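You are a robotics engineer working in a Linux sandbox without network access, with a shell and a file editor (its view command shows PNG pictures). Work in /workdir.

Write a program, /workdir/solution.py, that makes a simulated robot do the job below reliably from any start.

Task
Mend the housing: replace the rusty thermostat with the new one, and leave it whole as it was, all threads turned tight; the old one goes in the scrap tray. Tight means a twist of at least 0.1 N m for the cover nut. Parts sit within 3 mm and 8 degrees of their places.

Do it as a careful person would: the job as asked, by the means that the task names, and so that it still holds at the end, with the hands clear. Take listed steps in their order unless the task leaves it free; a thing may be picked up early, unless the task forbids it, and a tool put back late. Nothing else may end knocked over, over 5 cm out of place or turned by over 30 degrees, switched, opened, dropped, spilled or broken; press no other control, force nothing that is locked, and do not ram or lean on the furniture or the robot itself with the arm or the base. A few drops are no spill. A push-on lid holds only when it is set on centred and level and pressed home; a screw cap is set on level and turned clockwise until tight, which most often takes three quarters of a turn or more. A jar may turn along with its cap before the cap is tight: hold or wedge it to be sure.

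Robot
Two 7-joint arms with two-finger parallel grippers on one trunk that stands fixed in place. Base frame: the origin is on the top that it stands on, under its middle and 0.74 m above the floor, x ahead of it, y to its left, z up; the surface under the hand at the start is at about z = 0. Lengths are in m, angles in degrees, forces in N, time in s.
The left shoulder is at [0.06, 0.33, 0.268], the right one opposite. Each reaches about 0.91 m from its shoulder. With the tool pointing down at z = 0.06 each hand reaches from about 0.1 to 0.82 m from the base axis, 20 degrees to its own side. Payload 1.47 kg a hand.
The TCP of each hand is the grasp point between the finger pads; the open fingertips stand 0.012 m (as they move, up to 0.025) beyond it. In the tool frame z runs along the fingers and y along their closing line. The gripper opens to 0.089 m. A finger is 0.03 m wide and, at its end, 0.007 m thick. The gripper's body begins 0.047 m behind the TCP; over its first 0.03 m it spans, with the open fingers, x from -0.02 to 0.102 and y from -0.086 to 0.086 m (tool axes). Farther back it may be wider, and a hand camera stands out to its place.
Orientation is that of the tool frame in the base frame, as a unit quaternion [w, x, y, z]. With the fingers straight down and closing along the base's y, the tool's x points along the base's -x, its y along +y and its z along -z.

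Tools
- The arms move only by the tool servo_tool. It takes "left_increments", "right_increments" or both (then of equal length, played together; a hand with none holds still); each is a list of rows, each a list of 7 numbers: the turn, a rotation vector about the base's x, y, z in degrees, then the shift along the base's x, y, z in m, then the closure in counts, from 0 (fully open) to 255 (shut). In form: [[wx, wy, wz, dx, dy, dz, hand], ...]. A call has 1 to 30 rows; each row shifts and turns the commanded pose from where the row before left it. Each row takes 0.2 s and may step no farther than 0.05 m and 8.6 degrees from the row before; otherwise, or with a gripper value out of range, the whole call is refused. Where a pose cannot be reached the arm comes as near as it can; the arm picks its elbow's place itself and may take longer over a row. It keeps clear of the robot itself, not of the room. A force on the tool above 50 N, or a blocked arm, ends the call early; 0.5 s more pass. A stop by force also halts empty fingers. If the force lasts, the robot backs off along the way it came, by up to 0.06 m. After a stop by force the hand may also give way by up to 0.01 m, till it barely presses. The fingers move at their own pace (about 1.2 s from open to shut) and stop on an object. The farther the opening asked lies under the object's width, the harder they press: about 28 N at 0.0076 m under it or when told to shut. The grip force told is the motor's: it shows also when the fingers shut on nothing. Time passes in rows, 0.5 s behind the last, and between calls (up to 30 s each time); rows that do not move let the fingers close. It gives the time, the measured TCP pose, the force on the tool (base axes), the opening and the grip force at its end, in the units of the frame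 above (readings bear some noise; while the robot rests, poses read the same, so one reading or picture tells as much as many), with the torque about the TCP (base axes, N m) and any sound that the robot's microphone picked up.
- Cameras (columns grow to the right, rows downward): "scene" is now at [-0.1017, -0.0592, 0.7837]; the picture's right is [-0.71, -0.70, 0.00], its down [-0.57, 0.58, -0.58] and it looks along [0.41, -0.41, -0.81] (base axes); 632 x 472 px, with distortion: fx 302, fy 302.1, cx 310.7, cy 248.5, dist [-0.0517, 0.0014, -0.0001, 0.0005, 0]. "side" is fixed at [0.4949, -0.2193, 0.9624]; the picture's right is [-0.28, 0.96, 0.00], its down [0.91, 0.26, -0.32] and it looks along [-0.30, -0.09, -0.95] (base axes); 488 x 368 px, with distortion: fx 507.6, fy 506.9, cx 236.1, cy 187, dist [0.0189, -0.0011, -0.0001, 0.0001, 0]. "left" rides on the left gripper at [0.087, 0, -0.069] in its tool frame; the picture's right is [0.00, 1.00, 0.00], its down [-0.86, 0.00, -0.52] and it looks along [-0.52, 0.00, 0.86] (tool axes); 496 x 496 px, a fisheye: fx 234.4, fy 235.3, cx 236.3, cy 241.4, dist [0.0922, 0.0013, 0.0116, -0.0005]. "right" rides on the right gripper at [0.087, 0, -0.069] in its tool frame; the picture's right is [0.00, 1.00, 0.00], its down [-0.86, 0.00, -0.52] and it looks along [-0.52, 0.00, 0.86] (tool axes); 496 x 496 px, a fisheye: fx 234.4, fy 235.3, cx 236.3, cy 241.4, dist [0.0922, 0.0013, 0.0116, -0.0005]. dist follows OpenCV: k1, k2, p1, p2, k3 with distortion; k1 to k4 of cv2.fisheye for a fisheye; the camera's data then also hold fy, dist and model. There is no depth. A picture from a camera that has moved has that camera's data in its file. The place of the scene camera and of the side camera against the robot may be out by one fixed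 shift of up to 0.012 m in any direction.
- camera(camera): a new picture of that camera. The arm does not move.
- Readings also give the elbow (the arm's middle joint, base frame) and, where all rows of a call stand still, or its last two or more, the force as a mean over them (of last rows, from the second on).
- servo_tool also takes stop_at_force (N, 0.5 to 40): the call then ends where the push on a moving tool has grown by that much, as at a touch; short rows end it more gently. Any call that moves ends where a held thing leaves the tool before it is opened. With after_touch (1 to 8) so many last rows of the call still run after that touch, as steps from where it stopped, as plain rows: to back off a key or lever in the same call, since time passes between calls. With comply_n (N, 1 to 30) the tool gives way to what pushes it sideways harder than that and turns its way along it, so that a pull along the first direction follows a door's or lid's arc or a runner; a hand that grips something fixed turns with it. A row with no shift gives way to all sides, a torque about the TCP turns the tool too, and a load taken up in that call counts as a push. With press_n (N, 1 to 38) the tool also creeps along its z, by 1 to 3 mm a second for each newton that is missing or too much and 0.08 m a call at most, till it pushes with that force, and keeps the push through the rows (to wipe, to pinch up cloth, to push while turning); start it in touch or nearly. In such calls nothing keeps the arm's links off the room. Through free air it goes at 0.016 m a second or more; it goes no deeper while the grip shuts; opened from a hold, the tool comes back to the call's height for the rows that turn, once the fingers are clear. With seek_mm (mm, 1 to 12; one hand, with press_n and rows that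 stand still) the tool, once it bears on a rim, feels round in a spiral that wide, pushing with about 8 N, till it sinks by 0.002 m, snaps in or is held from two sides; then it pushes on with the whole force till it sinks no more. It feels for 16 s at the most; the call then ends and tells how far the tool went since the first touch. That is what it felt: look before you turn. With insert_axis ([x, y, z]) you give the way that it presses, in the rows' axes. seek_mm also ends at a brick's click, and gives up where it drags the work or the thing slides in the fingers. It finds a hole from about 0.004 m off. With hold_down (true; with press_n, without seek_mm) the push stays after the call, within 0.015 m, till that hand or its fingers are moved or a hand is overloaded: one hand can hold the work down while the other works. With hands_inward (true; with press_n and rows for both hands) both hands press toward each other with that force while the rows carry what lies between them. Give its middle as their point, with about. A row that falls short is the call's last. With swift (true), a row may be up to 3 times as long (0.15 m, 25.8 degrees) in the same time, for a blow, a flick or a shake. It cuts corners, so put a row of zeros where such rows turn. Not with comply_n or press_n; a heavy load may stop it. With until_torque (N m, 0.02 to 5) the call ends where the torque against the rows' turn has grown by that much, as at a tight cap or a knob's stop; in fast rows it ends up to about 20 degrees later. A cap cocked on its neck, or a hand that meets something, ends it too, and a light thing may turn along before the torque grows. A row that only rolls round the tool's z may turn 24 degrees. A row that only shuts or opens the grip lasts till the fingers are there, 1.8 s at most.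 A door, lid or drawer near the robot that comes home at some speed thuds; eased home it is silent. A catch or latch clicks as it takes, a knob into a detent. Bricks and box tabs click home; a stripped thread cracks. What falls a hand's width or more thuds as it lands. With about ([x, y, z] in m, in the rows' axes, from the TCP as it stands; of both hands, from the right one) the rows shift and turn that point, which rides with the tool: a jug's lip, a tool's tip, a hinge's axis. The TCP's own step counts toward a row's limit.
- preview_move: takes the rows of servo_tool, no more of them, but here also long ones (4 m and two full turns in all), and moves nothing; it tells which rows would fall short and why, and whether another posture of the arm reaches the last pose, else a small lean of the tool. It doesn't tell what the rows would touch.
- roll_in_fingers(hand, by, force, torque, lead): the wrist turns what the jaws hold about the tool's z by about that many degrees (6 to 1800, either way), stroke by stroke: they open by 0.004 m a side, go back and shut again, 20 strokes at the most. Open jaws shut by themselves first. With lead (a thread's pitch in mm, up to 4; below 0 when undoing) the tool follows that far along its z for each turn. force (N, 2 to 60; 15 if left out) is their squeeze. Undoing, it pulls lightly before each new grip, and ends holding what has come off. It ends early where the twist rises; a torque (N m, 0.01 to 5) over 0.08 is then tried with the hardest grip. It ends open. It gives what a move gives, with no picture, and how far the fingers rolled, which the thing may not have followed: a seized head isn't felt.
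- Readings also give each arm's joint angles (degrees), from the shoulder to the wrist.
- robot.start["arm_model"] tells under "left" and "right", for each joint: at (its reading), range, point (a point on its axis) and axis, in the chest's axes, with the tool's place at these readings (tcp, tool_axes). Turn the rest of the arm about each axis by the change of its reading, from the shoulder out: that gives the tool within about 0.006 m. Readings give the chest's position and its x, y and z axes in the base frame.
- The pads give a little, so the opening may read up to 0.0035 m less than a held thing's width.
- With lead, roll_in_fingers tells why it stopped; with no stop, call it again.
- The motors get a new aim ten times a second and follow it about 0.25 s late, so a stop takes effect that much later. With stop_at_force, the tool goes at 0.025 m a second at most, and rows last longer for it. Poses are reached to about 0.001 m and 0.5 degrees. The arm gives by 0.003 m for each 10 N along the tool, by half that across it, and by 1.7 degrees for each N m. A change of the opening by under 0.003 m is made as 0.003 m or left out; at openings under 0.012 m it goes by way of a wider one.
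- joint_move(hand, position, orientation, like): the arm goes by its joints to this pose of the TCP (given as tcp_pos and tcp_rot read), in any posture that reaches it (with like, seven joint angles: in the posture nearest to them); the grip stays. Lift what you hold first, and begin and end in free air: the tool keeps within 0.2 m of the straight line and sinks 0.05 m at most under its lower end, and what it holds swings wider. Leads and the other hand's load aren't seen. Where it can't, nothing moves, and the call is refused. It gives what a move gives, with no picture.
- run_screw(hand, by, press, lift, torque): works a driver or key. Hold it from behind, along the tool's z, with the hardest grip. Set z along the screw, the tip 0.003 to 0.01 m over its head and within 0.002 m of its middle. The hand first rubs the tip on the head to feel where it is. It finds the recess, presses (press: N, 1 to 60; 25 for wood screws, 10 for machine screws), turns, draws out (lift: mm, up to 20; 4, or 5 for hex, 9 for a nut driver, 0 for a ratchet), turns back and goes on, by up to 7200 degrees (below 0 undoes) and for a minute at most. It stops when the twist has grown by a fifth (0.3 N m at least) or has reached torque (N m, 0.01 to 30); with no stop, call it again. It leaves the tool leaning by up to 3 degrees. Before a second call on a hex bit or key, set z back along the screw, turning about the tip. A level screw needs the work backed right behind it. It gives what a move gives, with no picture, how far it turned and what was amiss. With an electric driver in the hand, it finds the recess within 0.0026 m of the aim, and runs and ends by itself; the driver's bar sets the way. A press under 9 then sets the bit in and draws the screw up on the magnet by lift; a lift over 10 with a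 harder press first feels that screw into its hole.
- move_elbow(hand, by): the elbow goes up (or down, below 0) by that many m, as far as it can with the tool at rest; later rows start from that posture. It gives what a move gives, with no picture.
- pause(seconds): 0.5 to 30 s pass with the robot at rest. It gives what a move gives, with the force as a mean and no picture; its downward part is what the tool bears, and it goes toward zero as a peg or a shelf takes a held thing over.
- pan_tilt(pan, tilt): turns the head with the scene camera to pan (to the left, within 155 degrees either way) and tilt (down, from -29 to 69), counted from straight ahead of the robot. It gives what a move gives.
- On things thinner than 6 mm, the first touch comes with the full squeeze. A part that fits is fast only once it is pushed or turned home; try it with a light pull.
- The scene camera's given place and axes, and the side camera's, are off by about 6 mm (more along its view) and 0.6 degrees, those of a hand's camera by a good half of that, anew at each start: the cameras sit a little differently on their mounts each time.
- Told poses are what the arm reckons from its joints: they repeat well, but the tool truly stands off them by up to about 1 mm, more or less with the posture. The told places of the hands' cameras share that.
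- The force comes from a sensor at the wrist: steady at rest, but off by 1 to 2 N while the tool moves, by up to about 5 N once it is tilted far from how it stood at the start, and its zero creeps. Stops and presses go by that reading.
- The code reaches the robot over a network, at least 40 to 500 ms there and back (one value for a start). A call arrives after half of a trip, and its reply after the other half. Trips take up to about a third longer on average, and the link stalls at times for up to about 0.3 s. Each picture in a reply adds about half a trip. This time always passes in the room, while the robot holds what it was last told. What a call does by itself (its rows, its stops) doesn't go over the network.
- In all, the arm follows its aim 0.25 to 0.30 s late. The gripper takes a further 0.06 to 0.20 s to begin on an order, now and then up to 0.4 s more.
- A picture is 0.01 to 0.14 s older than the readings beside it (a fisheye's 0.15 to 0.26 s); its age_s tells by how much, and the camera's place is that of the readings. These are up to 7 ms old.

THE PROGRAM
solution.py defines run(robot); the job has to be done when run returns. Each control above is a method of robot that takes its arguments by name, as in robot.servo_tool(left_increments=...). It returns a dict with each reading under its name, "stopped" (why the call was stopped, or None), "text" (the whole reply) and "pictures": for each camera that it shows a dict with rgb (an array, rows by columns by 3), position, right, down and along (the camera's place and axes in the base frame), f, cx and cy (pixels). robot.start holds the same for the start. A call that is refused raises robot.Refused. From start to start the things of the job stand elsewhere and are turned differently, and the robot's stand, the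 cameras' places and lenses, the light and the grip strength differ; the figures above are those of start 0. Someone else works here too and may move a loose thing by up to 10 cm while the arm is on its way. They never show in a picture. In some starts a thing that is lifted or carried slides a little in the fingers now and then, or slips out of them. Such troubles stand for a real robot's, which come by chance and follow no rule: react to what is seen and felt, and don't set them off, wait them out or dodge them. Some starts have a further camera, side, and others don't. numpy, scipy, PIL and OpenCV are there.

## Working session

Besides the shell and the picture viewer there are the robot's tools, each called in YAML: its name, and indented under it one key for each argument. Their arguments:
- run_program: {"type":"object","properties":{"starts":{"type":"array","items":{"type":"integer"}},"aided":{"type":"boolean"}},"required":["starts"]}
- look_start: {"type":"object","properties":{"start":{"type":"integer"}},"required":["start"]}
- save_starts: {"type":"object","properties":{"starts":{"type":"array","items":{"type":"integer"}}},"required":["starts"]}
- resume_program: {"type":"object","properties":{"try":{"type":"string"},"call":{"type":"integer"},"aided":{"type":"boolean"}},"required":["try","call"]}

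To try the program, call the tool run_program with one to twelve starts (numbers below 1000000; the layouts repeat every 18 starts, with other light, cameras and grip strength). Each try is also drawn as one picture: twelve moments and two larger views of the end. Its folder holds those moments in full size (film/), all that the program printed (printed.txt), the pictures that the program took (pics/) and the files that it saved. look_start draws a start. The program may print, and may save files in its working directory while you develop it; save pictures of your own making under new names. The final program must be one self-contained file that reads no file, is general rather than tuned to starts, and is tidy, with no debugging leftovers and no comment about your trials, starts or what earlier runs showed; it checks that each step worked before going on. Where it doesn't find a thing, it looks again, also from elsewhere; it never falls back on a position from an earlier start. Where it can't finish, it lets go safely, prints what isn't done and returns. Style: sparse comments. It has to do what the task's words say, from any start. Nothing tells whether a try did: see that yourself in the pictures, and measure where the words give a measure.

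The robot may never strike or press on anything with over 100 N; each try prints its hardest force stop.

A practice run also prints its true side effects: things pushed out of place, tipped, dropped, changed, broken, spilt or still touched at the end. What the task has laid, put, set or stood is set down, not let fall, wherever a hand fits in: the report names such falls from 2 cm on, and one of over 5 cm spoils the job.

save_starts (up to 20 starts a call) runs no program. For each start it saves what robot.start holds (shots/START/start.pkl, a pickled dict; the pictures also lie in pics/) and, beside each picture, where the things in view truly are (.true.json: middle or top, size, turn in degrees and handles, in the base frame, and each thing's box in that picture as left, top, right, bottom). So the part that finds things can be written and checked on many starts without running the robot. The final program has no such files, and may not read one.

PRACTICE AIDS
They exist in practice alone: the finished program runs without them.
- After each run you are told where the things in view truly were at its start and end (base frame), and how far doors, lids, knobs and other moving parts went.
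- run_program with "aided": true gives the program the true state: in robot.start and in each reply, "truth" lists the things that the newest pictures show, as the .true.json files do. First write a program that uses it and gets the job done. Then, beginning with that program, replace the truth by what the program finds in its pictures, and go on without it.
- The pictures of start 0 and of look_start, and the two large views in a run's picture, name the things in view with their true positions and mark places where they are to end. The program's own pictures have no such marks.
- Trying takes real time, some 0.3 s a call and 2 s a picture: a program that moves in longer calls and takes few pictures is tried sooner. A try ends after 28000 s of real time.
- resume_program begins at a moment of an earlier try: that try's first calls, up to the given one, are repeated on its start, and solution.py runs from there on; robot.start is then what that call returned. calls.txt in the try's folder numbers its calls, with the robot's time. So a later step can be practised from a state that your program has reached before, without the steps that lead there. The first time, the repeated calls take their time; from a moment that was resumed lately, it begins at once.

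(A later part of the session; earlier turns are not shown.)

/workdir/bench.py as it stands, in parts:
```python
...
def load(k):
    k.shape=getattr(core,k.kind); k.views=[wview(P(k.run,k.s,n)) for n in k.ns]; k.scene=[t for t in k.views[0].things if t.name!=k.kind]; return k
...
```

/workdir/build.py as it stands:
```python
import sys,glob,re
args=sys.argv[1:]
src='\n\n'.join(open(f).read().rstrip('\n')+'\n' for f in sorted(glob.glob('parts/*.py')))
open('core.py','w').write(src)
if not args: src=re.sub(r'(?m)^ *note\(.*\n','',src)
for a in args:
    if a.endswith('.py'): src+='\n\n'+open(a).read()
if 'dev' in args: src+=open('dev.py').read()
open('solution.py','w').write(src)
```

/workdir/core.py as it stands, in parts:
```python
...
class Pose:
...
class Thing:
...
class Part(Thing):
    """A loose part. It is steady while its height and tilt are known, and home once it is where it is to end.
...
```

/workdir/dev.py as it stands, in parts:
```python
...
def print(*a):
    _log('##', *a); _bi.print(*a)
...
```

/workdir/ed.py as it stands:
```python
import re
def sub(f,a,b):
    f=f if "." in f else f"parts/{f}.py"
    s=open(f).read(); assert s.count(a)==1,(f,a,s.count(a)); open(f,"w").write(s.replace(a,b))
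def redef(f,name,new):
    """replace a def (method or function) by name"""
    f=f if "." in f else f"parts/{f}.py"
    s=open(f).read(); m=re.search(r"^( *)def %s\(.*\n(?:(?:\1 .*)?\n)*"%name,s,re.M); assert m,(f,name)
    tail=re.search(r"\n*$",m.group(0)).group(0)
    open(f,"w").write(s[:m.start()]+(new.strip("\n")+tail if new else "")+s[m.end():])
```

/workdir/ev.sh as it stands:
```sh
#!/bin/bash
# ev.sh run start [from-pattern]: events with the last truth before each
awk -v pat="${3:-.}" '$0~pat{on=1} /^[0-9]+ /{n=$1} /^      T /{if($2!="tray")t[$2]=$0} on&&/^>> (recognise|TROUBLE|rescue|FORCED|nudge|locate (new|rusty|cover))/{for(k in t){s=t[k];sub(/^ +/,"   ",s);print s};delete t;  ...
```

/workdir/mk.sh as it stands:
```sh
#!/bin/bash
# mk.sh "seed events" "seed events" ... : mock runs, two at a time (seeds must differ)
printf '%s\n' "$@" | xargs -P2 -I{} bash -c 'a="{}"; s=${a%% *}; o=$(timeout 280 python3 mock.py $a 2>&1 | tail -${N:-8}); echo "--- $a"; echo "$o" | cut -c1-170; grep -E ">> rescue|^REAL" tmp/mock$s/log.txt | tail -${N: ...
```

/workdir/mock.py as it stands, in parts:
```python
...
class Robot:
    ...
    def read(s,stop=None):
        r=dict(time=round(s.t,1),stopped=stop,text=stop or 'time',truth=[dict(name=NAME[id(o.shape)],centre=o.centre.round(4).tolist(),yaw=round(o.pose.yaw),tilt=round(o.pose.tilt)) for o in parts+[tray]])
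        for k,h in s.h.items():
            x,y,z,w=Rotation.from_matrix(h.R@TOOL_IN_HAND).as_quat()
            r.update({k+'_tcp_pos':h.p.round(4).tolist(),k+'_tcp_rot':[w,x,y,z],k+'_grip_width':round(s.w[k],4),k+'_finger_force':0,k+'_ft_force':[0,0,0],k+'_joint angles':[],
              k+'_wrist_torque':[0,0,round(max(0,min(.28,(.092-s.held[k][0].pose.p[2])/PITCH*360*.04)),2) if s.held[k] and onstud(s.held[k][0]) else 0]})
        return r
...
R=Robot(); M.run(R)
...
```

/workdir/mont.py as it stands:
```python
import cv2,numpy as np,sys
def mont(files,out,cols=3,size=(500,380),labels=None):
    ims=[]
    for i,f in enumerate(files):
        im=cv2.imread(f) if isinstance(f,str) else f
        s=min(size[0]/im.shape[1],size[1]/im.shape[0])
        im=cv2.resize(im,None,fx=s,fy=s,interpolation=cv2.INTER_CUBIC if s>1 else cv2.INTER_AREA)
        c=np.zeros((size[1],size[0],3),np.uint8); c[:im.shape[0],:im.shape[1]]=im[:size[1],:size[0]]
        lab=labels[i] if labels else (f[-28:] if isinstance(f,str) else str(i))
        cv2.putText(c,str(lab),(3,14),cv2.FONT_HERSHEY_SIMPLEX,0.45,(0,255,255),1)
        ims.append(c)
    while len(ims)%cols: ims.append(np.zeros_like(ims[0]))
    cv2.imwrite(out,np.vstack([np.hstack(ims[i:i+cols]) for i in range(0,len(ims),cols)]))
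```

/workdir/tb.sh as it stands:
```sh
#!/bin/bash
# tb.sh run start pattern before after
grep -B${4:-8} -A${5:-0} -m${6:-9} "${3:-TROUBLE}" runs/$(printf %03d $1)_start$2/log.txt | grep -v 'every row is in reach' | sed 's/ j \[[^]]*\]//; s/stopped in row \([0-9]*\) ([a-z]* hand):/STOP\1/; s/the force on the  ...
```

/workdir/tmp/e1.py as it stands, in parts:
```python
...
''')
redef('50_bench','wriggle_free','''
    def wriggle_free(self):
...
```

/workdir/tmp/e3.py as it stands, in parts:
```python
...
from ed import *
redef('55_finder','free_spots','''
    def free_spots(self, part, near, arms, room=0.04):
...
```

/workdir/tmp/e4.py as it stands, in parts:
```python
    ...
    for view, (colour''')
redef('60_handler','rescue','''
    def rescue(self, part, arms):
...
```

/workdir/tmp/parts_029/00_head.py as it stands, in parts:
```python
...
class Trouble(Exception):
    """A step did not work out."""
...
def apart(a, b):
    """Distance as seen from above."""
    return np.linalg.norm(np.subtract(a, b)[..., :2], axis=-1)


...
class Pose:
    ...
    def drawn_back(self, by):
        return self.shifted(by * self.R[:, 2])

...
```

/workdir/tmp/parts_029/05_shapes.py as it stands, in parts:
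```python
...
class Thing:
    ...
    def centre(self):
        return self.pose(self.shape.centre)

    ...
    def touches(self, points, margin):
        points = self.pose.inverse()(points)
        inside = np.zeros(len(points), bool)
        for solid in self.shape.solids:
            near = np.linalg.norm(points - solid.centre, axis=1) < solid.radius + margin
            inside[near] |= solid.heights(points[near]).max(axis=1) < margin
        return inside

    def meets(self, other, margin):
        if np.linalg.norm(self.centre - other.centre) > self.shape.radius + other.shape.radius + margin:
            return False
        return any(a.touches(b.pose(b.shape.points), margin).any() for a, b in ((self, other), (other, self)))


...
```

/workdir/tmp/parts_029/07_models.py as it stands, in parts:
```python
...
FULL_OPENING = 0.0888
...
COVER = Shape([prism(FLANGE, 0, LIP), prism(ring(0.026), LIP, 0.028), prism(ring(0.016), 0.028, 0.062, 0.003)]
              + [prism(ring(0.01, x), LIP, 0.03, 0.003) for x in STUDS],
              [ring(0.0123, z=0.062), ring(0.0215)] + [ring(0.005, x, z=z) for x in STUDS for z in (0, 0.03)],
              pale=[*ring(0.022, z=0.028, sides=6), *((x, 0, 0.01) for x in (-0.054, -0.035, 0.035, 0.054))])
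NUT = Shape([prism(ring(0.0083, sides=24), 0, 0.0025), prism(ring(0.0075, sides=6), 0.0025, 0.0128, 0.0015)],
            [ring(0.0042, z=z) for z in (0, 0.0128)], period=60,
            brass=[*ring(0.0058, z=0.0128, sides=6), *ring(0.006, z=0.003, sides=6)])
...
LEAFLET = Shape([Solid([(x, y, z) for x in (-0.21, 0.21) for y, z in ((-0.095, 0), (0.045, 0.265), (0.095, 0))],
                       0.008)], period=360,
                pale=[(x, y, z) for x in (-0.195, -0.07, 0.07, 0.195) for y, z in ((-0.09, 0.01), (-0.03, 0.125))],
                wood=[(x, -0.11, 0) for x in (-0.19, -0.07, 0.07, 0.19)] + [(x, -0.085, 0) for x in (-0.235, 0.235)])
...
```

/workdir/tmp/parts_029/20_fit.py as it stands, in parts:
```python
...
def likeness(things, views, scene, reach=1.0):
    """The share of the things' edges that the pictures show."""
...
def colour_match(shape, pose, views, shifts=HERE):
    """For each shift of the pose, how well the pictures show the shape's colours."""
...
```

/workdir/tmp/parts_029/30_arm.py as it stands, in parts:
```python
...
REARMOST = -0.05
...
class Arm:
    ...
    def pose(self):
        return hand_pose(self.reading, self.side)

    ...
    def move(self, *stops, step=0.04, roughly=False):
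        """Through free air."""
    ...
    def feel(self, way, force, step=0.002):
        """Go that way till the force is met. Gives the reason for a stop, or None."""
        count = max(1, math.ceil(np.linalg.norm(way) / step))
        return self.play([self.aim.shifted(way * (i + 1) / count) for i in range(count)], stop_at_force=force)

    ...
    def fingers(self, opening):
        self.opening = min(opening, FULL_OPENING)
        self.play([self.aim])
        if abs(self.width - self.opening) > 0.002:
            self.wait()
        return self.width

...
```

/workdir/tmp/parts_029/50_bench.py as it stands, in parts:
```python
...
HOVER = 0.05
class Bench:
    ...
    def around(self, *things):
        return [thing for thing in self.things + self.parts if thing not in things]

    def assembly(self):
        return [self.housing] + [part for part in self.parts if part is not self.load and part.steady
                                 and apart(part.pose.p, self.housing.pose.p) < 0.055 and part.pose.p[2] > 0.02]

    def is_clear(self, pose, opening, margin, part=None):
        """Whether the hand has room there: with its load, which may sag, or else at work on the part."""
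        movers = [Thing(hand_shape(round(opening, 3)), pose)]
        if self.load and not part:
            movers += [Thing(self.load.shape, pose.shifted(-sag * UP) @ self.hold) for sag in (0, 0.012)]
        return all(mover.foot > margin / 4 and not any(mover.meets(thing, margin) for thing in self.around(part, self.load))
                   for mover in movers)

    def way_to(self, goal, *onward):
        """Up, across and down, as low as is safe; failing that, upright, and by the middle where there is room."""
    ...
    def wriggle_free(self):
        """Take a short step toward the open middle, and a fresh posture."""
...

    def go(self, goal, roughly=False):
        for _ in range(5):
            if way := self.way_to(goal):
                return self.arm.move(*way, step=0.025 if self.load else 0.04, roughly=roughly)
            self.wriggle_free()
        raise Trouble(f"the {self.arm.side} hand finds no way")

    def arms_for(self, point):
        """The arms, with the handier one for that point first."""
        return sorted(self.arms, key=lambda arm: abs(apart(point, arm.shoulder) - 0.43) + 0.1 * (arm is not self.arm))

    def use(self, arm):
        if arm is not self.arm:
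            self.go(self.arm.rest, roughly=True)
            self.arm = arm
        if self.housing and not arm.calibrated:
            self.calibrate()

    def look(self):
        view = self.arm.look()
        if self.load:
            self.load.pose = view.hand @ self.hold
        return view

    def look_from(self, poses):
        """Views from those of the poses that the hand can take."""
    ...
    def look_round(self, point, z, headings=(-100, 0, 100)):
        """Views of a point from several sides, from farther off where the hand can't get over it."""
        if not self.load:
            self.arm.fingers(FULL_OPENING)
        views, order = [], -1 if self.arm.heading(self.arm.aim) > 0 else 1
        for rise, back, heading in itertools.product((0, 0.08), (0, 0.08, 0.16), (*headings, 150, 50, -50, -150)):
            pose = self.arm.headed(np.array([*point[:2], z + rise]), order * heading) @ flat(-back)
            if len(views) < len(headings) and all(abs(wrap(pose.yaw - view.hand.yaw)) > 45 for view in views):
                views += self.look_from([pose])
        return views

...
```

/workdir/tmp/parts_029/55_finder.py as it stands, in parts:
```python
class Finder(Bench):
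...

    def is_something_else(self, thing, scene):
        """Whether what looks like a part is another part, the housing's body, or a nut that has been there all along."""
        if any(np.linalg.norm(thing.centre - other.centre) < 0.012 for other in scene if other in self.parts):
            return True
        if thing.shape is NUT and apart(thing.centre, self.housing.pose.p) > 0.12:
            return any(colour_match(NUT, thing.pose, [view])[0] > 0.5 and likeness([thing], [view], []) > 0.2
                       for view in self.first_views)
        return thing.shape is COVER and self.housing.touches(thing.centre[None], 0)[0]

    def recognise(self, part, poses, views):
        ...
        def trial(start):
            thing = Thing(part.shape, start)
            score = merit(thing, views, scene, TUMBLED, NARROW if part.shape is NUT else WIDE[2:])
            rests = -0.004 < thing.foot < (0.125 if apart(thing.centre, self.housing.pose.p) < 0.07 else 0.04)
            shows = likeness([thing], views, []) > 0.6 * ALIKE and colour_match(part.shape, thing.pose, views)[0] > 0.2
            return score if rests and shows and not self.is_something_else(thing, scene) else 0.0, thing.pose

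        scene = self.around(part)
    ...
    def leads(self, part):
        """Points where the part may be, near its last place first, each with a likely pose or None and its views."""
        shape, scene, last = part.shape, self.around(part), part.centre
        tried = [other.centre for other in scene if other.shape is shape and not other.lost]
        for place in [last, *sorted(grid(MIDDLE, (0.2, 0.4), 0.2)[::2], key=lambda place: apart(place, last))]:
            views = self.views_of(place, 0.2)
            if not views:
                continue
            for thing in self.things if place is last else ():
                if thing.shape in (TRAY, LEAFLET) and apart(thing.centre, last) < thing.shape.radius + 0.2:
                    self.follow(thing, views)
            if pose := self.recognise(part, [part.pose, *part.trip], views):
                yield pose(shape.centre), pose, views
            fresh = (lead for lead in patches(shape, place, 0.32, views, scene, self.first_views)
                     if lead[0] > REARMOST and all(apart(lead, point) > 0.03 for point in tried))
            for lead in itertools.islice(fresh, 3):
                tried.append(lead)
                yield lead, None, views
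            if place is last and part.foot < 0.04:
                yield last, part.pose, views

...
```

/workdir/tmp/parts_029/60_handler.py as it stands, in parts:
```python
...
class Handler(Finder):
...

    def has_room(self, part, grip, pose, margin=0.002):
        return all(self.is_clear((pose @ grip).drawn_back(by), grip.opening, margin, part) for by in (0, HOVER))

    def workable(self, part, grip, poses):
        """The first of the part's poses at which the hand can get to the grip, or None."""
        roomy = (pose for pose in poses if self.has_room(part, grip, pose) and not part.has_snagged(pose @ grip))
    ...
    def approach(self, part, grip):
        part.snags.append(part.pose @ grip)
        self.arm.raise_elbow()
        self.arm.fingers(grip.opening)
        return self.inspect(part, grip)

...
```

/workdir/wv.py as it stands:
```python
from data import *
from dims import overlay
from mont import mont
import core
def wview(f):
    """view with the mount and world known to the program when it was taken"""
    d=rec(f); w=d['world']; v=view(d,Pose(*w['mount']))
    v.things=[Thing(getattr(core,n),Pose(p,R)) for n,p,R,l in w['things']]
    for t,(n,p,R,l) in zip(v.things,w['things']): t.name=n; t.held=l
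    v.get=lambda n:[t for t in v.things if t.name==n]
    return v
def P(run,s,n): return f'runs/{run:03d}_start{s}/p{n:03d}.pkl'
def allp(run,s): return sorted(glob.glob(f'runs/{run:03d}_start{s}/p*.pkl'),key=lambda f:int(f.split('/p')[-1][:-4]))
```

View /workdir/tmp/a.png

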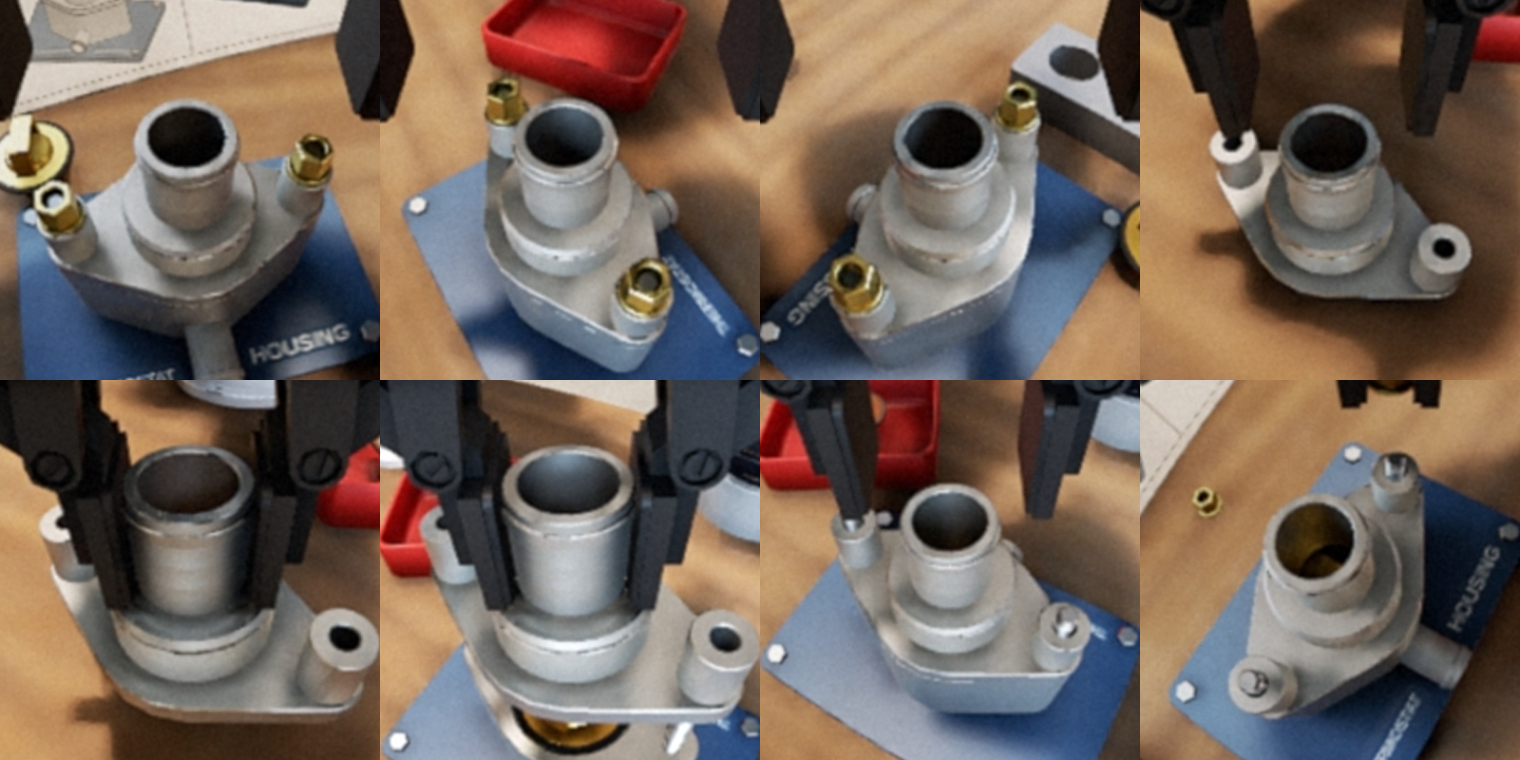

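```bash
cd /workdir && echo == 151; W=150 ./tb.sh 29 151 "nut did not go into its place" 12 0 1; echo == 155; W=150 ./tb.sh 29 155 "TROUBLE the fingers caught" 7 0 1; echo == 148; W=150 ./tb.sh 29 148 "TROUBLE stopped" 9 0 1; echo == 154; ./ev.sh 29 154 FORCED | head -12; W=150 ./tb.sh 29 154 "TROUBLE stopped" 3 0 1
```

```text
== 151
      T nut (0.26, 0.028, 0.161) 90.0 0
201 servo r n25 g255  t 363.4 [0.1397, 0.0301, 0.0774] yaw -150.0 tilt 0.1 F [-0.7, 0.4, -0.4] Tz 0.0 w 0.0128 28.1 
      T nut (0.14, 0.03, 0.056) -60.0 0
202 pause r   t 364.6 [0.1399, 0.0301, 0.0777] yaw -150.0 tilt 0.1 F [-0.5, 0.1, -0.4] Tz 0.01 w 0.0128 28.0 
203 camera right
>> hold nut 0.652 0.553 [0.38 0.   0.45] [-0.   -2.64  0.04]
>> park 0 49
204 servo r n1 g255  t 366.1 [0.1397, 0.0303, 0.0733] yaw -149.9 tilt 0.1 F [-0.5, 0.0, -0.1] Tz 0.01 w 0.0128 27.9 
      T nut (0.14, 0.03, 0.052) -60.0 0
205 servo r n20 g255 {sf5} t 369.2 [0.14, 0.0295, 0.0483] yaw -150.0 tilt 0.1 F [-0.1, 0.1, -0.2] Tz 0.0 w 0.0 20.7 STOP13 the held thing left the too
      T nut (0.141, 0.012, 0.008) 131.0 93
>> lower nut [0. 0. 0.] 20.6 [-0.03 -0.52 20.6 ]
>> TROUBLE the nut did not go into its place
== 155
670 servo r n30 g255 {sf4} t 1114.4 [0.1551, 0.0784, 0.0294] yaw -38.3 tilt 35.0 F [-0.5, 0.1, -0.3] Tz -0.04 w 0.0159 27.7 STOP10 force
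      T nut (0.14, 0.09, 0.016) -62.0 22
>> lower nut [0. 0. 0.] -0.417 [ 0.45  0.04 -0.42]
671 servo r n1 g189  t 1115.7 [0.1551, 0.0785, 0.0294] yaw -38.4 tilt 34.7 F [-0.6, 0.2, -1.1] Tz -0.05 w 0.0232 0.1 
      T nut (0.145, 0.085, 0.007) -65.0 0
672 servo r n11 g189 {sf8} t 1118.5 [0.1685, 0.0663, 0.059] yaw -38.6 tilt 34.1 F [-3.2, 1.4, 0.8] Tz -0.17 w 0.0232 0.1 STOP10 force
      T cover (0.261, -0.02, 0.093) -90.0 0
>> TROUBLE the fingers caught on the nut
== 148
154 move_ r  {'by': 0.2} t 258.4 [0.2632, -0.0174, 0.1093] yaw -82.5 tilt 0.1 F [0.2, 0.9, 0.2] Tz 0.01 w 0.0889 0.0 right hand out of reach, approach
155 servo r n1 g186  t 260.2 [0.2595, -0.0169, 0.1154] yaw -82.0 tilt 0.3 F [-12.1, -4.6, 15.9] Tz 0.11 w 0.0317 19.5 
      T nut (0.26, 0.028, 0.098) -90.0 0
156 pause r   t 261.4 [0.2595, -0.0169, 0.1154] yaw -82.0 tilt 0.3 F [-12.6, -4.9, 16.5] Tz 0.1 w 0.0317 25.5 
158 servo r n15 g186  t 262.7 [0.2595, -0.0212, 0.1318] yaw -82.1 tilt 0.9 F [-1.6, -2.7, 2.0] Tz 0.03 w 0.0317 24.5 stops so far: 1, the hardest at 5
      T nut (0.26, 0.028, 0.099) -90.0 0
>> TROUBLE STOP3 the force on the tool passed its limit at 50 N (the readings are from after the stop); the commanded pose is now the measured one
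== 154
   T nut (0.11, -0.061, 0.007) -60.0 0
   T new (0.146, 0.159, 0.159) -177.0 10
   T old (0.155, -0.164, 0.028) -30.0 0
   T cover (0.38, -0.33, 0.031) -120.0 0
565 FORCED new [146.56 147.42 194.5 ] 21.855
   T new (0.21, 0.346, 0.023) 50.0 65
568 TROUBLE forced drop
590 recognise new [148.37 155.85 157.85] 14.44 0.0
605 recognise new [210.28 345.52 23.41] 64.771 0.884
619 TROUBLE stopped in row 28 (left hand): the force on the tool passed its limit at 61 N (the readings are from a
634 recognise new [210.81 346.82 21.66] 63.553 0.891
647 recognise new [210.7 346.74 22.66] 63.531 0.92
617 servo l n1 g189  t 804.1 [0.3001, 0.5805, 0.3802] yaw -135.2 tilt 0.0 F [0.3, 0.4, 0.3] Tz 0.02 w 0.0228 0.1 
619 servo l n28 g189  t 810.6 [0.2759, 0.3867, 0.0796] yaw 134.9 tilt 59.7 F [0.0, 0.6, 0.6] Tz 0.07 w 0.0228 0.0 stops so far: 1, the hardest at 61 N
>> TROUBLE STOP28 the force on the tool passed its limit at 61 N (the readings are from after the stop); the commanded pose is now the measured one
```

```bash
cd /workdir && grep -nE "T nut|locate nut|recognise nut|TROUBLE|rescue" runs/029_start147/log.txt | awk -F: '$1>700' | head -32 | cut -c1-110; echo; ./ev.sh 29 151 "FORCED nut" | head -8
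```

```text
766:      T nut (0.371, -0.044, 0.007) 58.0 0
769:>> TROUBLE forced drop
819:>> rescue cover 109.732 220 0 35 0 0.032 25 50
836:      T nut (0.37, -0.044, 0.007) 58.0 0
935:>> locate nut [380.99 -89.84   6.4 ] yaw 149.422 tilt 0.0 moved [0. 0. 0.] alike 0.063 col [0.]
936:>> TROUBLE the nut is not where it was
954:>> recognise nut [379.81 -85.76   2.87] 3.122 0.0
974:>> recognise nut [ 494.39 -105.64   78.4 ] 115.461 0.0
975:>> recognise nut [444.4  -31.98 126.11] 34.618 0.0
992:>> recognise nut [440.51   0.82 124.54] 33.168 0.0
993:>> recognise nut [467.14 -80.12  98.62] 65.135 0.0
1010:>> recognise nut [ 496.27 -118.69   90.09] 140.663 0.0
1011:>> recognise nut [ 517.05 -209.33  146.33] 104.88 0.0
1026:>> recognise nut [380.94 -89.34   6.83] 8.206 0.0
1040:>> recognise nut [382.06 -84.93   3.37] 4.584 0.0
1059:>> recognise nut [498.89 110.53 111.26] 58.824 0.0
1060:>> recognise nut [495.12  33.59  86.73] 79.932 0.0
1079:>> recognise nut [ 517.71 -106.56   50.43] 148.694 0.0
1096:>> recognise nut [505.48  31.83  80.31] 55.227 0.0
1110:>> recognise nut [381.8  -94.71   4.26] 9.833 0.0
1172:>> recognise nut [382.46 -88.68   5.78] 1.205 0.0
1196:>> recognise nut [256.73 401.18   6.68] 1.625 0.0
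1197:>> recognise nut [262.99 358.8  153.09] 125.505 0.0
1212:>> recognise nut [256.5  401.09   4.93] 1.821 0.0
1213:>> recognise nut [205.7  400.98   5.39] 6.593 0.0
1228:>> recognise nut [381.09 -30.93   4.69] 6.531 0.0
1229:>> recognise nut [260.16  27.18  90.28] 151.391 0.0
1243:>> recognise nut [381.94 -88.58   5.84] 0.813 0.0
1258:>> recognise nut [268.42 -24.71 117.38] 98.234 0.453
1259:>> recognise nut [204.2  -17.76  33.05] 94.154 0.0
1274:>> recognise nut [257.06 -12.41 115.7 ] 151.737 0.74
1278:>> rescue nut 151.737 0

   T nut (0.262, -0.071, 0.157) -90.0 10
   T new (0.26, -0.019, 0.057) -89.0 0
   T old (0.123, -0.169, 0.028) 155.0 0
   T cover (0.26, -0.019, 0.093) -90.0 0
681 FORCED nut [259.79 -66.91 177.3 ] 9.972
684 TROUBLE forced drop
699 recognise nut [260.61 -67.34 158.62] 16.12 0.0
712 recognise nut [262.95 -19.29 131.27] 120.387 0.38
```

```bash
cd /workdir && grep -nE "T nut|locate nut|TROUBLE|rescue|recognise nut.* 0\.[5-9]" runs/029_start147/log.txt | awk -F: '$1>1270' | head -26 | cut -c1-110; echo; grep -nE "T nut" runs/029_start147/log.txt | awk -F: '$1<1270' | tail -5;  ./ev.sh 29 151 "FORCED nut" | grep -v " 0.0$" | sed -n 7,14p; python3 - <<'EOF'
from wv import *
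import re
def cams(run,s,l0,l1):
    L=open(f'runs/{run:03d}_start{s}/log.txt').read().split('\n')[l0:l1]
    return [P(run,s,int(l.split()[0])) for l in L if ' camera' in l]
fs=cams(29,147,936,954)+[f for f in allp(29,151) if 684<int(f.split('/p')[-1][:-4])<=699]
ims=[np.asarray(wview(f).picture['rgb'])[::-1,::-1,::-1] for f in fs]
cv2.imwrite('tmp/a.png',np.vstack([np.hstack(ims[:3]),np.hstack(ims[3:6])]))
EOF
```

```text
1274:>> recognise nut [257.06 -12.41 115.7 ] 151.737 0.74
1278:>> rescue nut 151.737 0
1279:>> TROUBLE no hand can get at the nut
1312:>> recognise nut [370.18 -44.74   7.52] 0.752 0.785
1318:>> rescue nut 0.752 512 0 0 0 0.014 6 5
1325:>> locate nut [370.64 -44.37   6.4 ] yaw -33.402 tilt 0.0 moved [ 0.46  0.37 -1.12] alike 0.693 col [0.73
1333:      T nut (0.371, -0.045, 0.057) 58.0 0
1334:      T nut (0.381, -0.031, 0.057) -60.0 0
1336:      T nut (0.371, -0.044, 0.057) 58.0 0
1338:      T nut (0.371, -0.045, 0.057) 58.0 0
1342:      T nut (0.366, 0.069, 0.056) 33.0 0
1343:      T nut (0.38, 0.06, 0.056) 151.0 0
1345:      T nut (0.365, 0.069, 0.056) 33.0 0
1349:      T nut (0.366, 0.069, 0.051) 33.0 0
1350:      T nut (0.38, 0.06, 0.051) 151.0 0
1352:      T nut (0.366, 0.069, 0.013) 33.0 0
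1353:      T nut (0.38, 0.06, 0.013) 151.0 0
1355:      T nut (0.366, 0.069, 0.007) 33.0 0
1356:      T nut (0.38, 0.06, 0.007) 151.0 0
1373:>> recognise nut [380.38  59.42   5.  ] 1.38 0.884
1388:>> recognise nut [380.48  59.36   6.91] 2.886 0.8
1397:>> locate nut [380.19  59.6    6.4 ] yaw 121.04 tilt 0.0 moved [-0.29  0.24 -0.51] alike 0.666 col [0.84]
1400:>> TROUBLE the fingers met something at the nut
1418:>> recognise nut [380.43  59.39   4.71] 1.106 0.854
1433:>> recognise nut [380.2   59.4    7.13] 1.437 0.797
1445:>> locate nut [379.88  59.57   6.4 ] yaw -178.391 tilt 0.0 moved [-0.32  0.17 -0.73] alike 0.671 col [0.8

346:      T nut (0.379, -0.03, 0.051) -60.0 1
348:      T nut (0.38, -0.03, 0.013) -60.0 1
350:      T nut (0.38, -0.03, 0.007) -60.0 0
766:      T nut (0.371, -0.044, 0.007) 58.0 0
836:      T nut (0.37, -0.044, 0.007) 58.0 0
712 recognise nut [262.95 -19.29 131.27] 120.387 0.38
726 recognise nut [436.63 -50.71 47.39] 157.556 0.717
728 rescue nut 157.556 0
728 TROUBLE no hand can get at the nut
743 recognise nut [436.55 -51.21 47.57] 155.859 0.668
757 recognise nut [436.41 -50.52 48. ] 157.86 0.722
759 rescue nut 157.86 0
759 TROUBLE no hand can get at the nut
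```

View /workdir/tmp/a.png

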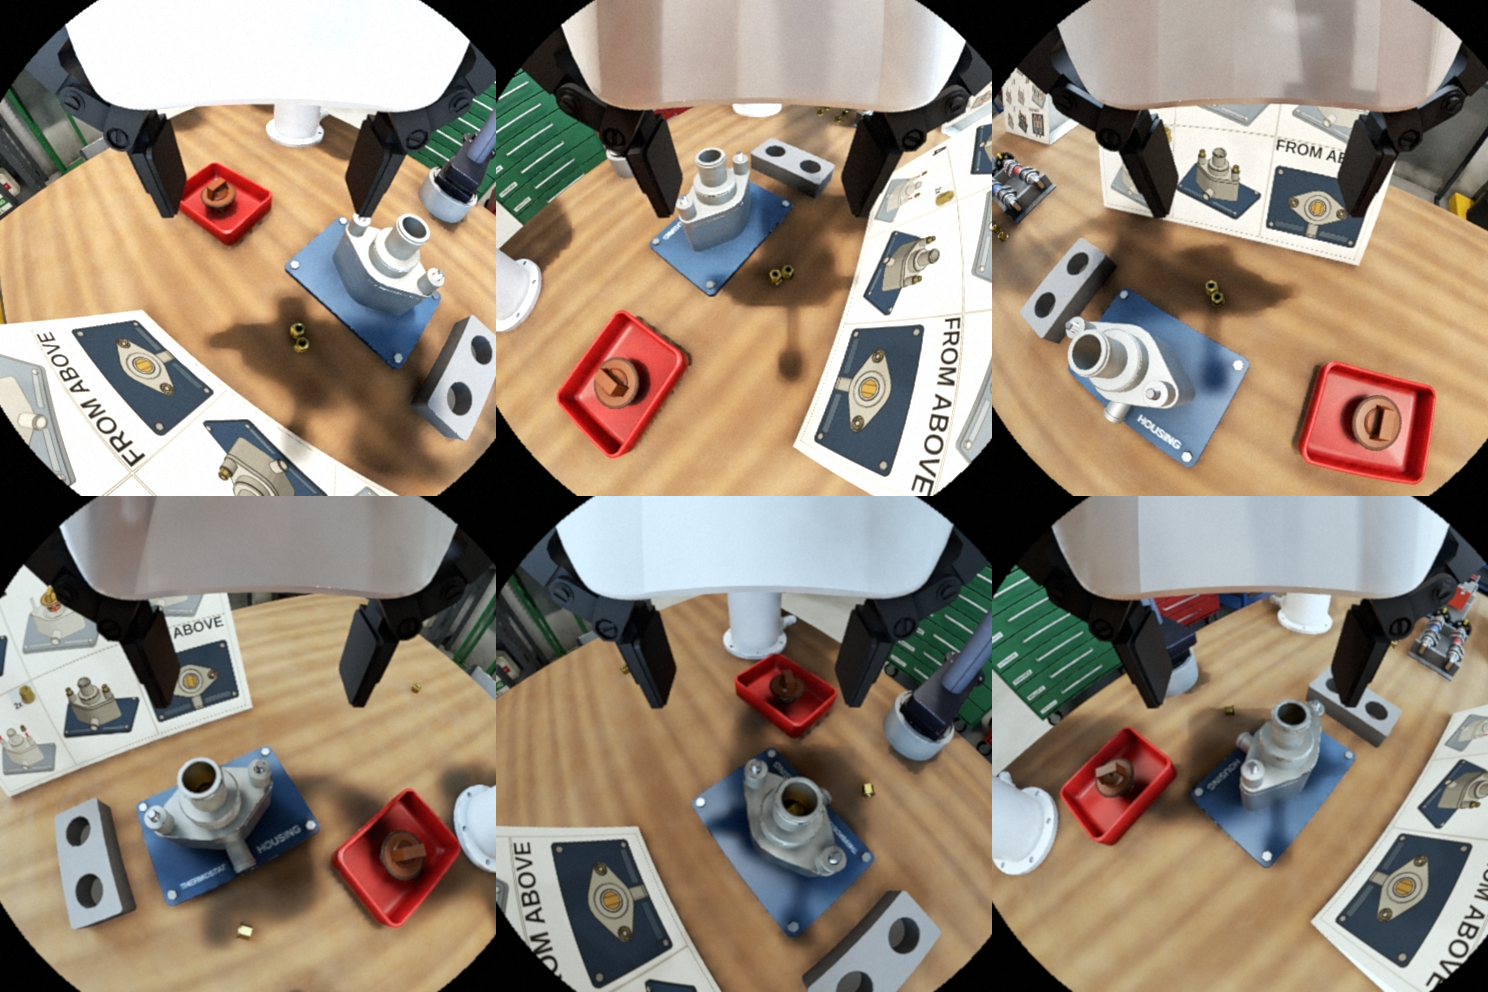

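```bash
cd /workdir && cat > tmp/e5.py <<'EOF'
import sys; sys.path.insert(0,'/workdir')
from ed import *
redef('55_finder','is_something_else','''
    def could_lie_there(self, thing, scene):
        """Whether the thing is borne by something, and neither sunk into it nor in another part's place."""
        borne = thing.foot < 0.012 or any(thing.meets(other, 0.004) for other in scene if other.shape is not LEAFLET)
        buried = thing.shape in (COVER, NUT) and any(other.touches(thing.centre[None], -0.001)[0] for other in scene
                                                     if other in self.things or other in self.assembly())
        doubled = any(np.linalg.norm(thing.centre - other.centre) < 0.012 for other in scene if other in self.parts)
        return -0.004 < thing.foot < 0.125 and borne and not buried and not doubled

    def is_foreign(self, thing):
        """Whether it is some other nut, which has been on the table all along."""
        return thing.shape is NUT and apart(thing.centre, self.housing.pose.p) > 0.12 and any(
            colour_match(NUT, thing.pose, [view])[0] > 0.5 and likeness([thing], [view], []) > 0.2
            for view in self.first_views)
''')
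sub('55_finder','''            rests = -0.004 < thing.foot < (0.125 if apart(thing.centre, self.housing.pose.p) < 0.07 else 0.04)
''','')
sub('55_finder','''            return score if rests and shows and not self.is_something_else(thing, scene) else 0.0, thing.pose
''','''            credible = shows and self.could_lie_there(thing, scene) and not self.is_foreign(thing)
            return score if credible else 0.0, thing.pose
''')
sub('55_finder','''        tried = [other.centre for other in scene if other.shape is shape and not other.lost]
''','''        tried, fellows = [], [other.centre for other in scene if other.shape is shape]
''')
sub('55_finder','''            for lead in itertools.islice(fresh, 3):
''','''            for lead in sorted(itertools.islice(fresh, 4), key=lambda lead: is_near(lead, fellows)):
''')
sub('55_finder','''lead[0] > REARMOST and all(apart(lead, point) > 0.03 for point in tried))''','''lead[0] > REARMOST and not is_near(lead, tried))''')
sub('55_finder','''        shape, scene, last = part.shape, self.around(part), part.centre
''','''        def is_near(lead, points):
            return any(apart(lead, point) < 0.03 for point in points)

        shape, scene, last = part.shape, self.around(part), part.centre
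''')
redef('60_handler','has_room','''
    def has_room(self, part, grip, pose, margin=0.002):
        stages = (0, grip.opening), (0, grip.width), (HOVER, grip.opening)
        return all(self.is_clear((pose @ grip).drawn_back(by), opening, margin, part) for by, opening in stages)
''')
redef('50_bench','go','''
    def go(self, goal, roughly=False):
        """A hand that leans far feels its way down, as it reaches out over things that may be unknown."""
        arm, step = self.arm, 0.025 if self.load else 0.04
        for _ in range(5):
            way = self.way_to(goal)
            if not way:
                self.wriggle_free()
            elif goal.tilt < 40 or self.load:
                return arm.move(*way, step=step, roughly=roughly)
            else:
                arm.move(*way[:-1])
                if arm.feel(goal.p - arm.aim.p, 12, 0.01):
                    raise Trouble(f"the {arm.side} hand met something")
                return None
        raise Trouble(f"the {arm.side} hand finds no way")

    def spread(self, opening):
        """Set the empty fingers, higher up if they have no room here."""
        arm = self.arm
        for _ in range(2):
            if not self.is_clear(arm.aim, opening, 0.002):
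                arm.feel(0.03 * arm.aim.R[:, 2], 8, 0.005)
        arm.fingers(opening)
''')
sub('50_bench','self.arm.fingers(FULL_OPENING)','self.spread(FULL_OPENING)')
sub('60_handler','''        self.arm.fingers(grip.opening)
        return''','''        self.spread(grip.opening)
        return''')
EOF
python3 tmp/e5.py; python3 build.py dev; N=4 ./mk.sh "41 drop1:1 drop4:2" "55 drop3:1 drop7:2" "60 drop2:1 move4" "61 drop5:1 drop8:1"; cat bench.py | head -30; cat tmp/bn.py
```

```text
--- 55 drop3:1 drop7:2
MOCK: let fall cover nut 0.008884500507559524
MOCK: let fall cover nut 0.005086392516419353
The thermostat is replaced and the housing is closed tight.
MOCK 55 ['drop3:1', 'drop7:2'] OK t 1024
>> rescue cover 106.956 509 0 20 0 0.032 32 55
>> rescue nut 179.341 501 0 100 11 0.017 46 35
>> rescue nut 94.007 349 0 20 7 0.014 39 35
REAL 140 CPU 136 MB 343
--- 41 drop1:1 drop4:2
Trying to take a nut off: the held thing left the tool
Trying to put the rusty thermostat in the scrap tray: the held thing left the tool
The thermostat is replaced and the housing is closed tight.
MOCK 41 ['drop1:1', 'drop4:2'] OK t 1038
>> rescue rusty thermostat 124.804 2060 0 35 6 0.031 44 50
>> rescue rusty thermostat 65.972 1191 0 20 0 0.053 27 25
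>> rescue nut 94.051 250 0 35 5 0.014 29 30
REAL 142 CPU 138 MB 469
--- 60 drop2:1 move4
Trying to put a nut back on and turn it tight: the fingers did not get hold of the nut
MOCK: let fall cover nut 0.007171938455290872
The thermostat is replaced and the housing is closed tight.
MOCK 60 ['drop2:1', 'move4'] OK t 919
>> rescue nut 0.651 249 0 0 0 0.014 5 5
>> rescue nut 93.126 148 0 35 9 0.014 18 40
REAL 68 CPU 65 MB 333
--- 61 drop5:1 drop8:1
Trying to seat the new thermostat: the held thing left the tool
Trying to put the cover back on: the held thing left the tool
The thermostat is replaced and the housing is closed tight.
MOCK 61 ['drop5:1', 'drop8:1'] OK t 1004
>> rescue new thermostat 65.803 773 0 20 0 0.053 21 25
>> rescue cover 107.032 570 0 0 3 0.032 52 55
REAL 147 CPU 141 MB 441
"""search situations from aided logs: (run,start,view numbers,name,true centre,tilt,noted centre)"""
import sys; sys.path.insert(0,'/workdir')
from nutv import *
import types,time
cv2.setNumThreads(1)
K={'nut':('nut','NUT'),'cover':('cover','COVER'),'rusty':('old','OLD'),'new':('new','NEW')}
def situations(runs):
    out=[]
    for run in runs:
      for s in starts(run):
        cams=[];T={};fresh=False
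        for l in open(f'runs/{run:03d}_start{s}/log.txt'):
            if m:=re.match(r'(\d+) camera',l): cams=(cams if fresh else [])+[int(m[1])]; fresh=True
            elif m:=re.match(r' +T (\w+) (\(.*\)) (\S+) (\S+)',l): T[m[1]]=np.array(eval(m[2])),float(m[4])
            elif m:=re.match(r'>> recognise (\w+)[^\[]*\[(.*?)\] (\S+) (\S+)',l):
                if m[1]!='nut' and K[m[1]][0] in T: out.append(types.SimpleNamespace(run=run,s=s,ns=cams[-3:],kind=K[m[1]][1],c=T[K[m[1]][0]][0],tilt=T[K[m[1]][0]][1],at=np.array(m[2].split(),float)/1e3,score=float(m[4])))
                fresh=False
            elif l.startswith('>>'): fresh=False
    return out
def load(k):
    k.shape=getattr(core,k.kind); k.views=[wview(P(k.run,k.s,n)) for n in k.ns]; k.scene=[t for t in k.views[0].things if t.name!=k.kind]; return k
def one(k):
    load(k); R=[]
    def trial(p):
        t=Thing(k.shape,p); a=fit([t],k.views,k.scene,TUMBLED,reaches=WIDE[2:]); c=colour_match(k.shape,t.pose,k.views)[0]
        R.append((a,c,t.foot,likeness([t],k.views,[]),np.linalg.norm(t.centre-k.c),abs(t.pose.tilt-k.tilt),t.pose.p,t.pose.R)); return a+.15*c,t.pose
    for p in best_of(map(trial,tumbled(k.shape,k.at,k.views)),3):
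        for y in(-20,-7,0,7,20): trial(p@flat(yaw=y))
    k.views=k.scene=k.shape=None; k.R=R; return k
if __name__=='__main__':
import sys; sys.path.insert(0,'/workdir')
import pickle,numpy as np
B=pickle.load(open('tmp/bench.pkl','rb'))
def show(f,verbose=False):
    pos=[];neg=[];bad=[]
    for k in B:
        R=[r for r in k.R if r[2]>-.004 and r[3]>.25]
        if not R: 
            if np.linalg.norm(k.at-k.c)<.02: bad.append((k,None))
            continue
        r=max(R,key=f)
        if np.linalg.norm(k.at-k.c)<.02:
            ok=r[4]<.004 and r[5]<10
            (pos if ok else bad).append((k,r))
        else: neg.append((k,r))
    return pos,bad,neg
pos,bad,neg=show(lambda r:r[0]+.15*r[1])
for kind in('OLD','NEW','COVER'):
    print(kind)
    print(' pos',' '.join('%.2f/%.2f'%r[:2] for k,r in sorted(pos,key=lambda x:x[1][0]) if k.kind==kind))
    print(' neg',' '.join('%.2f/%.2f'%r[:2] for k,r in sorted(neg,key=lambda x:-x[1][0]) if k.kind==kind))
    for k,r in bad:
        if k.kind==kind:
            good=[q for q in k.R if q[4]<.004 and q[5]<10]
            print(' bad',k.run,k.s,k.ns,k.c,k.tilt,r and np.round(r[:6],3), good and np.round(max(good,key=lambda q:q[0])[:6],3))
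if __name__=='__main__':
  from bench import *
  ims=[]
  for k,r in [x for x in pos if x[1][1]<.42]+[x for x in neg if x[1][1]>.1]:
    print(k.run,k.s,k.ns,k.kind,k.c,k.tilt,np.round(r[:2],2)); load(k)
    row=[]
    for v in k.views:
        c=v.project(Pose(r[6],r[7])(k.shape.centre)); im=cv2.getRectSubPix(v.rgb,(110,110),tuple(map(float,c)))
        m=cv2.getRectSubPix(v.colours[list(k.shape.colours)[0]].astype(np.float32),(110,110),tuple(map(float,c)))
        row+= [im,np.dstack([m*255]*3)]
    ims.append(np.hstack((row+[row[0]*0]*6)[:6]))
  cv2.imwrite('tmp/a.png',cv2.resize(np.vstack(ims)[...,::-1],None,fx=1.6,fy=1.6))
```

```bash
cd /workdir && cat > tmp/clt.py <<'EOF'
import sys; sys.path.insert(0,'/workdir')
import glob,pickle,re,core,collections
from core import *
class F(Finder):
    def __init__(s): s.load=None
cnt=collections.Counter()
for lg in sorted(glob.glob('runs/02[2-9]_*/log.txt')):
    L=open(lg).read().split('\n')
    for i,l in enumerate(L):
        m=re.match(r'>> recognise (\w+)[^\[]*\[(.*?)\] (\S+) (\S+)',l)
        if not m or float(m[4])<.55: continue
        c=np.array(m[2].split(),float)/1e3
        n=next((int(x.split()[0]) for x in L[i:] if ' camera' in x),None)
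        if not n: continue
        d=pickle.load(open(lg[:-7]+'p%03d.pkl'%n,'rb')); j=F(); j.things=[]; j.parts=[]
        for k,p,R,h in d['world']['things']:
            if k in('COVER','NUT','OLD','NEW'): j.parts.append(Part(k,getattr(core,k),Pose(p,R),Pose(p,R).tilt<.01))
            else: j.things.append(Thing(getattr(core,k),Pose(p,R)))
        j.housing=j.things[0]
        me=min(j.parts,key=lambda t:np.linalg.norm(t.centre-c))
        if np.linalg.norm(me.centre-c)>.004: continue
        ok=j.could_lie_there(me,j.around(me)); cnt[me.name,ok]+=1
        if not ok: print(lg[5:17],n,me.name,c,m[3],m[4],'foot',round(me.foot,3),'true d',min([round(float(np.linalg.norm(np.array(t['centre'])-c)),3) for t in d['truth'] or [] if 'centre' in t] or [9]))
print(cnt)
EOF
python3 tmp/clt.py | awk '!s[$1 $3]++ || /Counter/'
```

```text
022_start107 626 NUT [0.26003 0.02758 0.09796] 5.056 0.618 foot 0.091 true d 0.001
022_start108 82 NUT [ 0.26077 -0.36776  0.09798] 1.527 0.777 foot 0.091 true d 0.001
023_start110 921 NUT [0.26104 0.02828 0.09913] 5.599 0.74 foot 0.093 true d 0.001
024_start124 755 NUT [ 0.26115 -0.06769  0.10074] 3.228 0.872 foot 0.092 true d 0.001
024_start128 702 NUT [ 0.46438 -0.04182  0.09992] 160.076 0.595 foot 0.091 true d 0.092
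024_start130 667 NUT [0.25953 0.02861 0.10013] 1.719 0.792 foot 0.092 true d 0.001
024_start46/ 456 COVER [ 0.05694 -0.20485  0.16068] 42.671 0.574 foot 0.114 true d 0.177
025_start128 516 COVER [ 0.26075 -0.01947  0.03116] 178.137 0.706 foot 0.0 true d 0.026
027_start140 87 NUT [ 0.20976 -0.218    0.09774] 4.289 0.793 foot 0.092 true d 0.001
029_start147 1009 NUT [ 0.25706 -0.01241  0.1157 ] 151.737 0.74 foot 0.107 true d 0.024
029_start148 178 NUT [0.2594  0.02797 0.09795] 3.736 0.844 foot 0.092 true d 0.001
029_start151 735 NUT [ 0.43663 -0.05071  0.04739] 157.556 0.717 foot 0.039 true d 9
Counter({('NUT', True): 295, ('NEW', True): 167, ('COVER', True): 161, ('OLD', True): 96, ('NUT', False): 61, ('COVER', False): 33})
```

```bash
cd /workdir && python3 - <<'EOF'
from ed import *
sub('55_finder','thing.centre[None], -0.001)','thing.centre[None], -0.005)')
EOF
python3 build.py dev; python3 tmp/clt.py | awk '!s[$1 $3]++ || /Counter/'; for s in 204 205 206 208 209 211 212 213 214; do echo "-- $s"; grep -E "^>> (TROUBLE|recognise.* 0\.[5-9]|rescue)" runs/028_start$s/log.txt | cut -c4-100; done
```

```text
024_start128 702 NUT [ 0.46438 -0.04182  0.09992] 160.076 0.595 foot 0.091 true d 0.092
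024_start46/ 456 COVER [ 0.05694 -0.20485  0.16068] 42.671 0.574 foot 0.114 true d 0.177
025_start128 516 COVER [ 0.26075 -0.01947  0.03116] 178.137 0.706 foot 0.0 true d 0.026
029_start147 1009 NUT [ 0.25706 -0.01241  0.1157 ] 151.737 0.74 foot 0.107 true d 0.024
029_start151 735 NUT [ 0.43663 -0.05071  0.04739] 157.556 0.717 foot 0.039 true d 9
Counter({('NUT', True): 325, ('NEW', True): 167, ('COVER', True): 161, ('OLD', True): 96, ('COVER', False): 33, ('NUT', False): 31})
-- 204
TROUBLE the cover did not come up
recognise cover [260.4  -19.87  93.24] 0.26 0.769
recognise cover [260.24 -20.01  93.28] 0.104 0.81
-- 205
TROUBLE the fingers did not get hold of the nut
recognise nut [ 281.56 -177.84    5.69] 3.148 0.807
-- 206
TROUBLE the fingers did not get hold of the nut
recognise nut [ 394.09 -124.24    5.64] 2.195 0.834
-- 208
TROUBLE the new thermostat did not come up
recognise new thermostat [ 85.09 104.1   23.39] 1.215 0.97
recognise new thermostat [ 84.92 103.96  23.59] 0.934 0.915
-- 209
TROUBLE the nut is not where it was
recognise nut [141.29  90.91   5.66] 0.689 0.0
recognise nut [159.01 170.33   6.17] 2.284 0.688
-- 211
TROUBLE the fingers did not get hold of the nut
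recognise nut [ 358.77 -221.9     5.75] 0.843 0.755
-- 212
TROUBLE the cover is not where it was
recognise cover [ 208.67 -167.23   90.15] 7.429 0.627
recognise cover [400.09 153.1   30.41] 0.1 0.833
-- 213
TROUBLE the fingers did not get hold of the new thermostat
recognise new thermostat [  38.8  -110.41   23.29] 63.837 0.823
rescue new thermostat 63.837 909 2 0 0 0.053 29 35
recognise new thermostat [230.41 210.99  23.39] 1.0 0.864
recognise new thermostat [230.37 210.98  23.32] 0.58 0.874
TROUBLE the cover was sliding out of the fingers
recognise cover [440.66 240.01  30.65] 0.048 0.791
recognise cover [440.86 239.87  31.1 ] 0.012 0.782
-- 214
TROUBLE the hand has no room at the new thermostat
recognise new thermostat [272.08  91.14  24.81] 13.229 0.849
recognise new thermostat [272.1   90.91  25.17] 12.175 0.814
```

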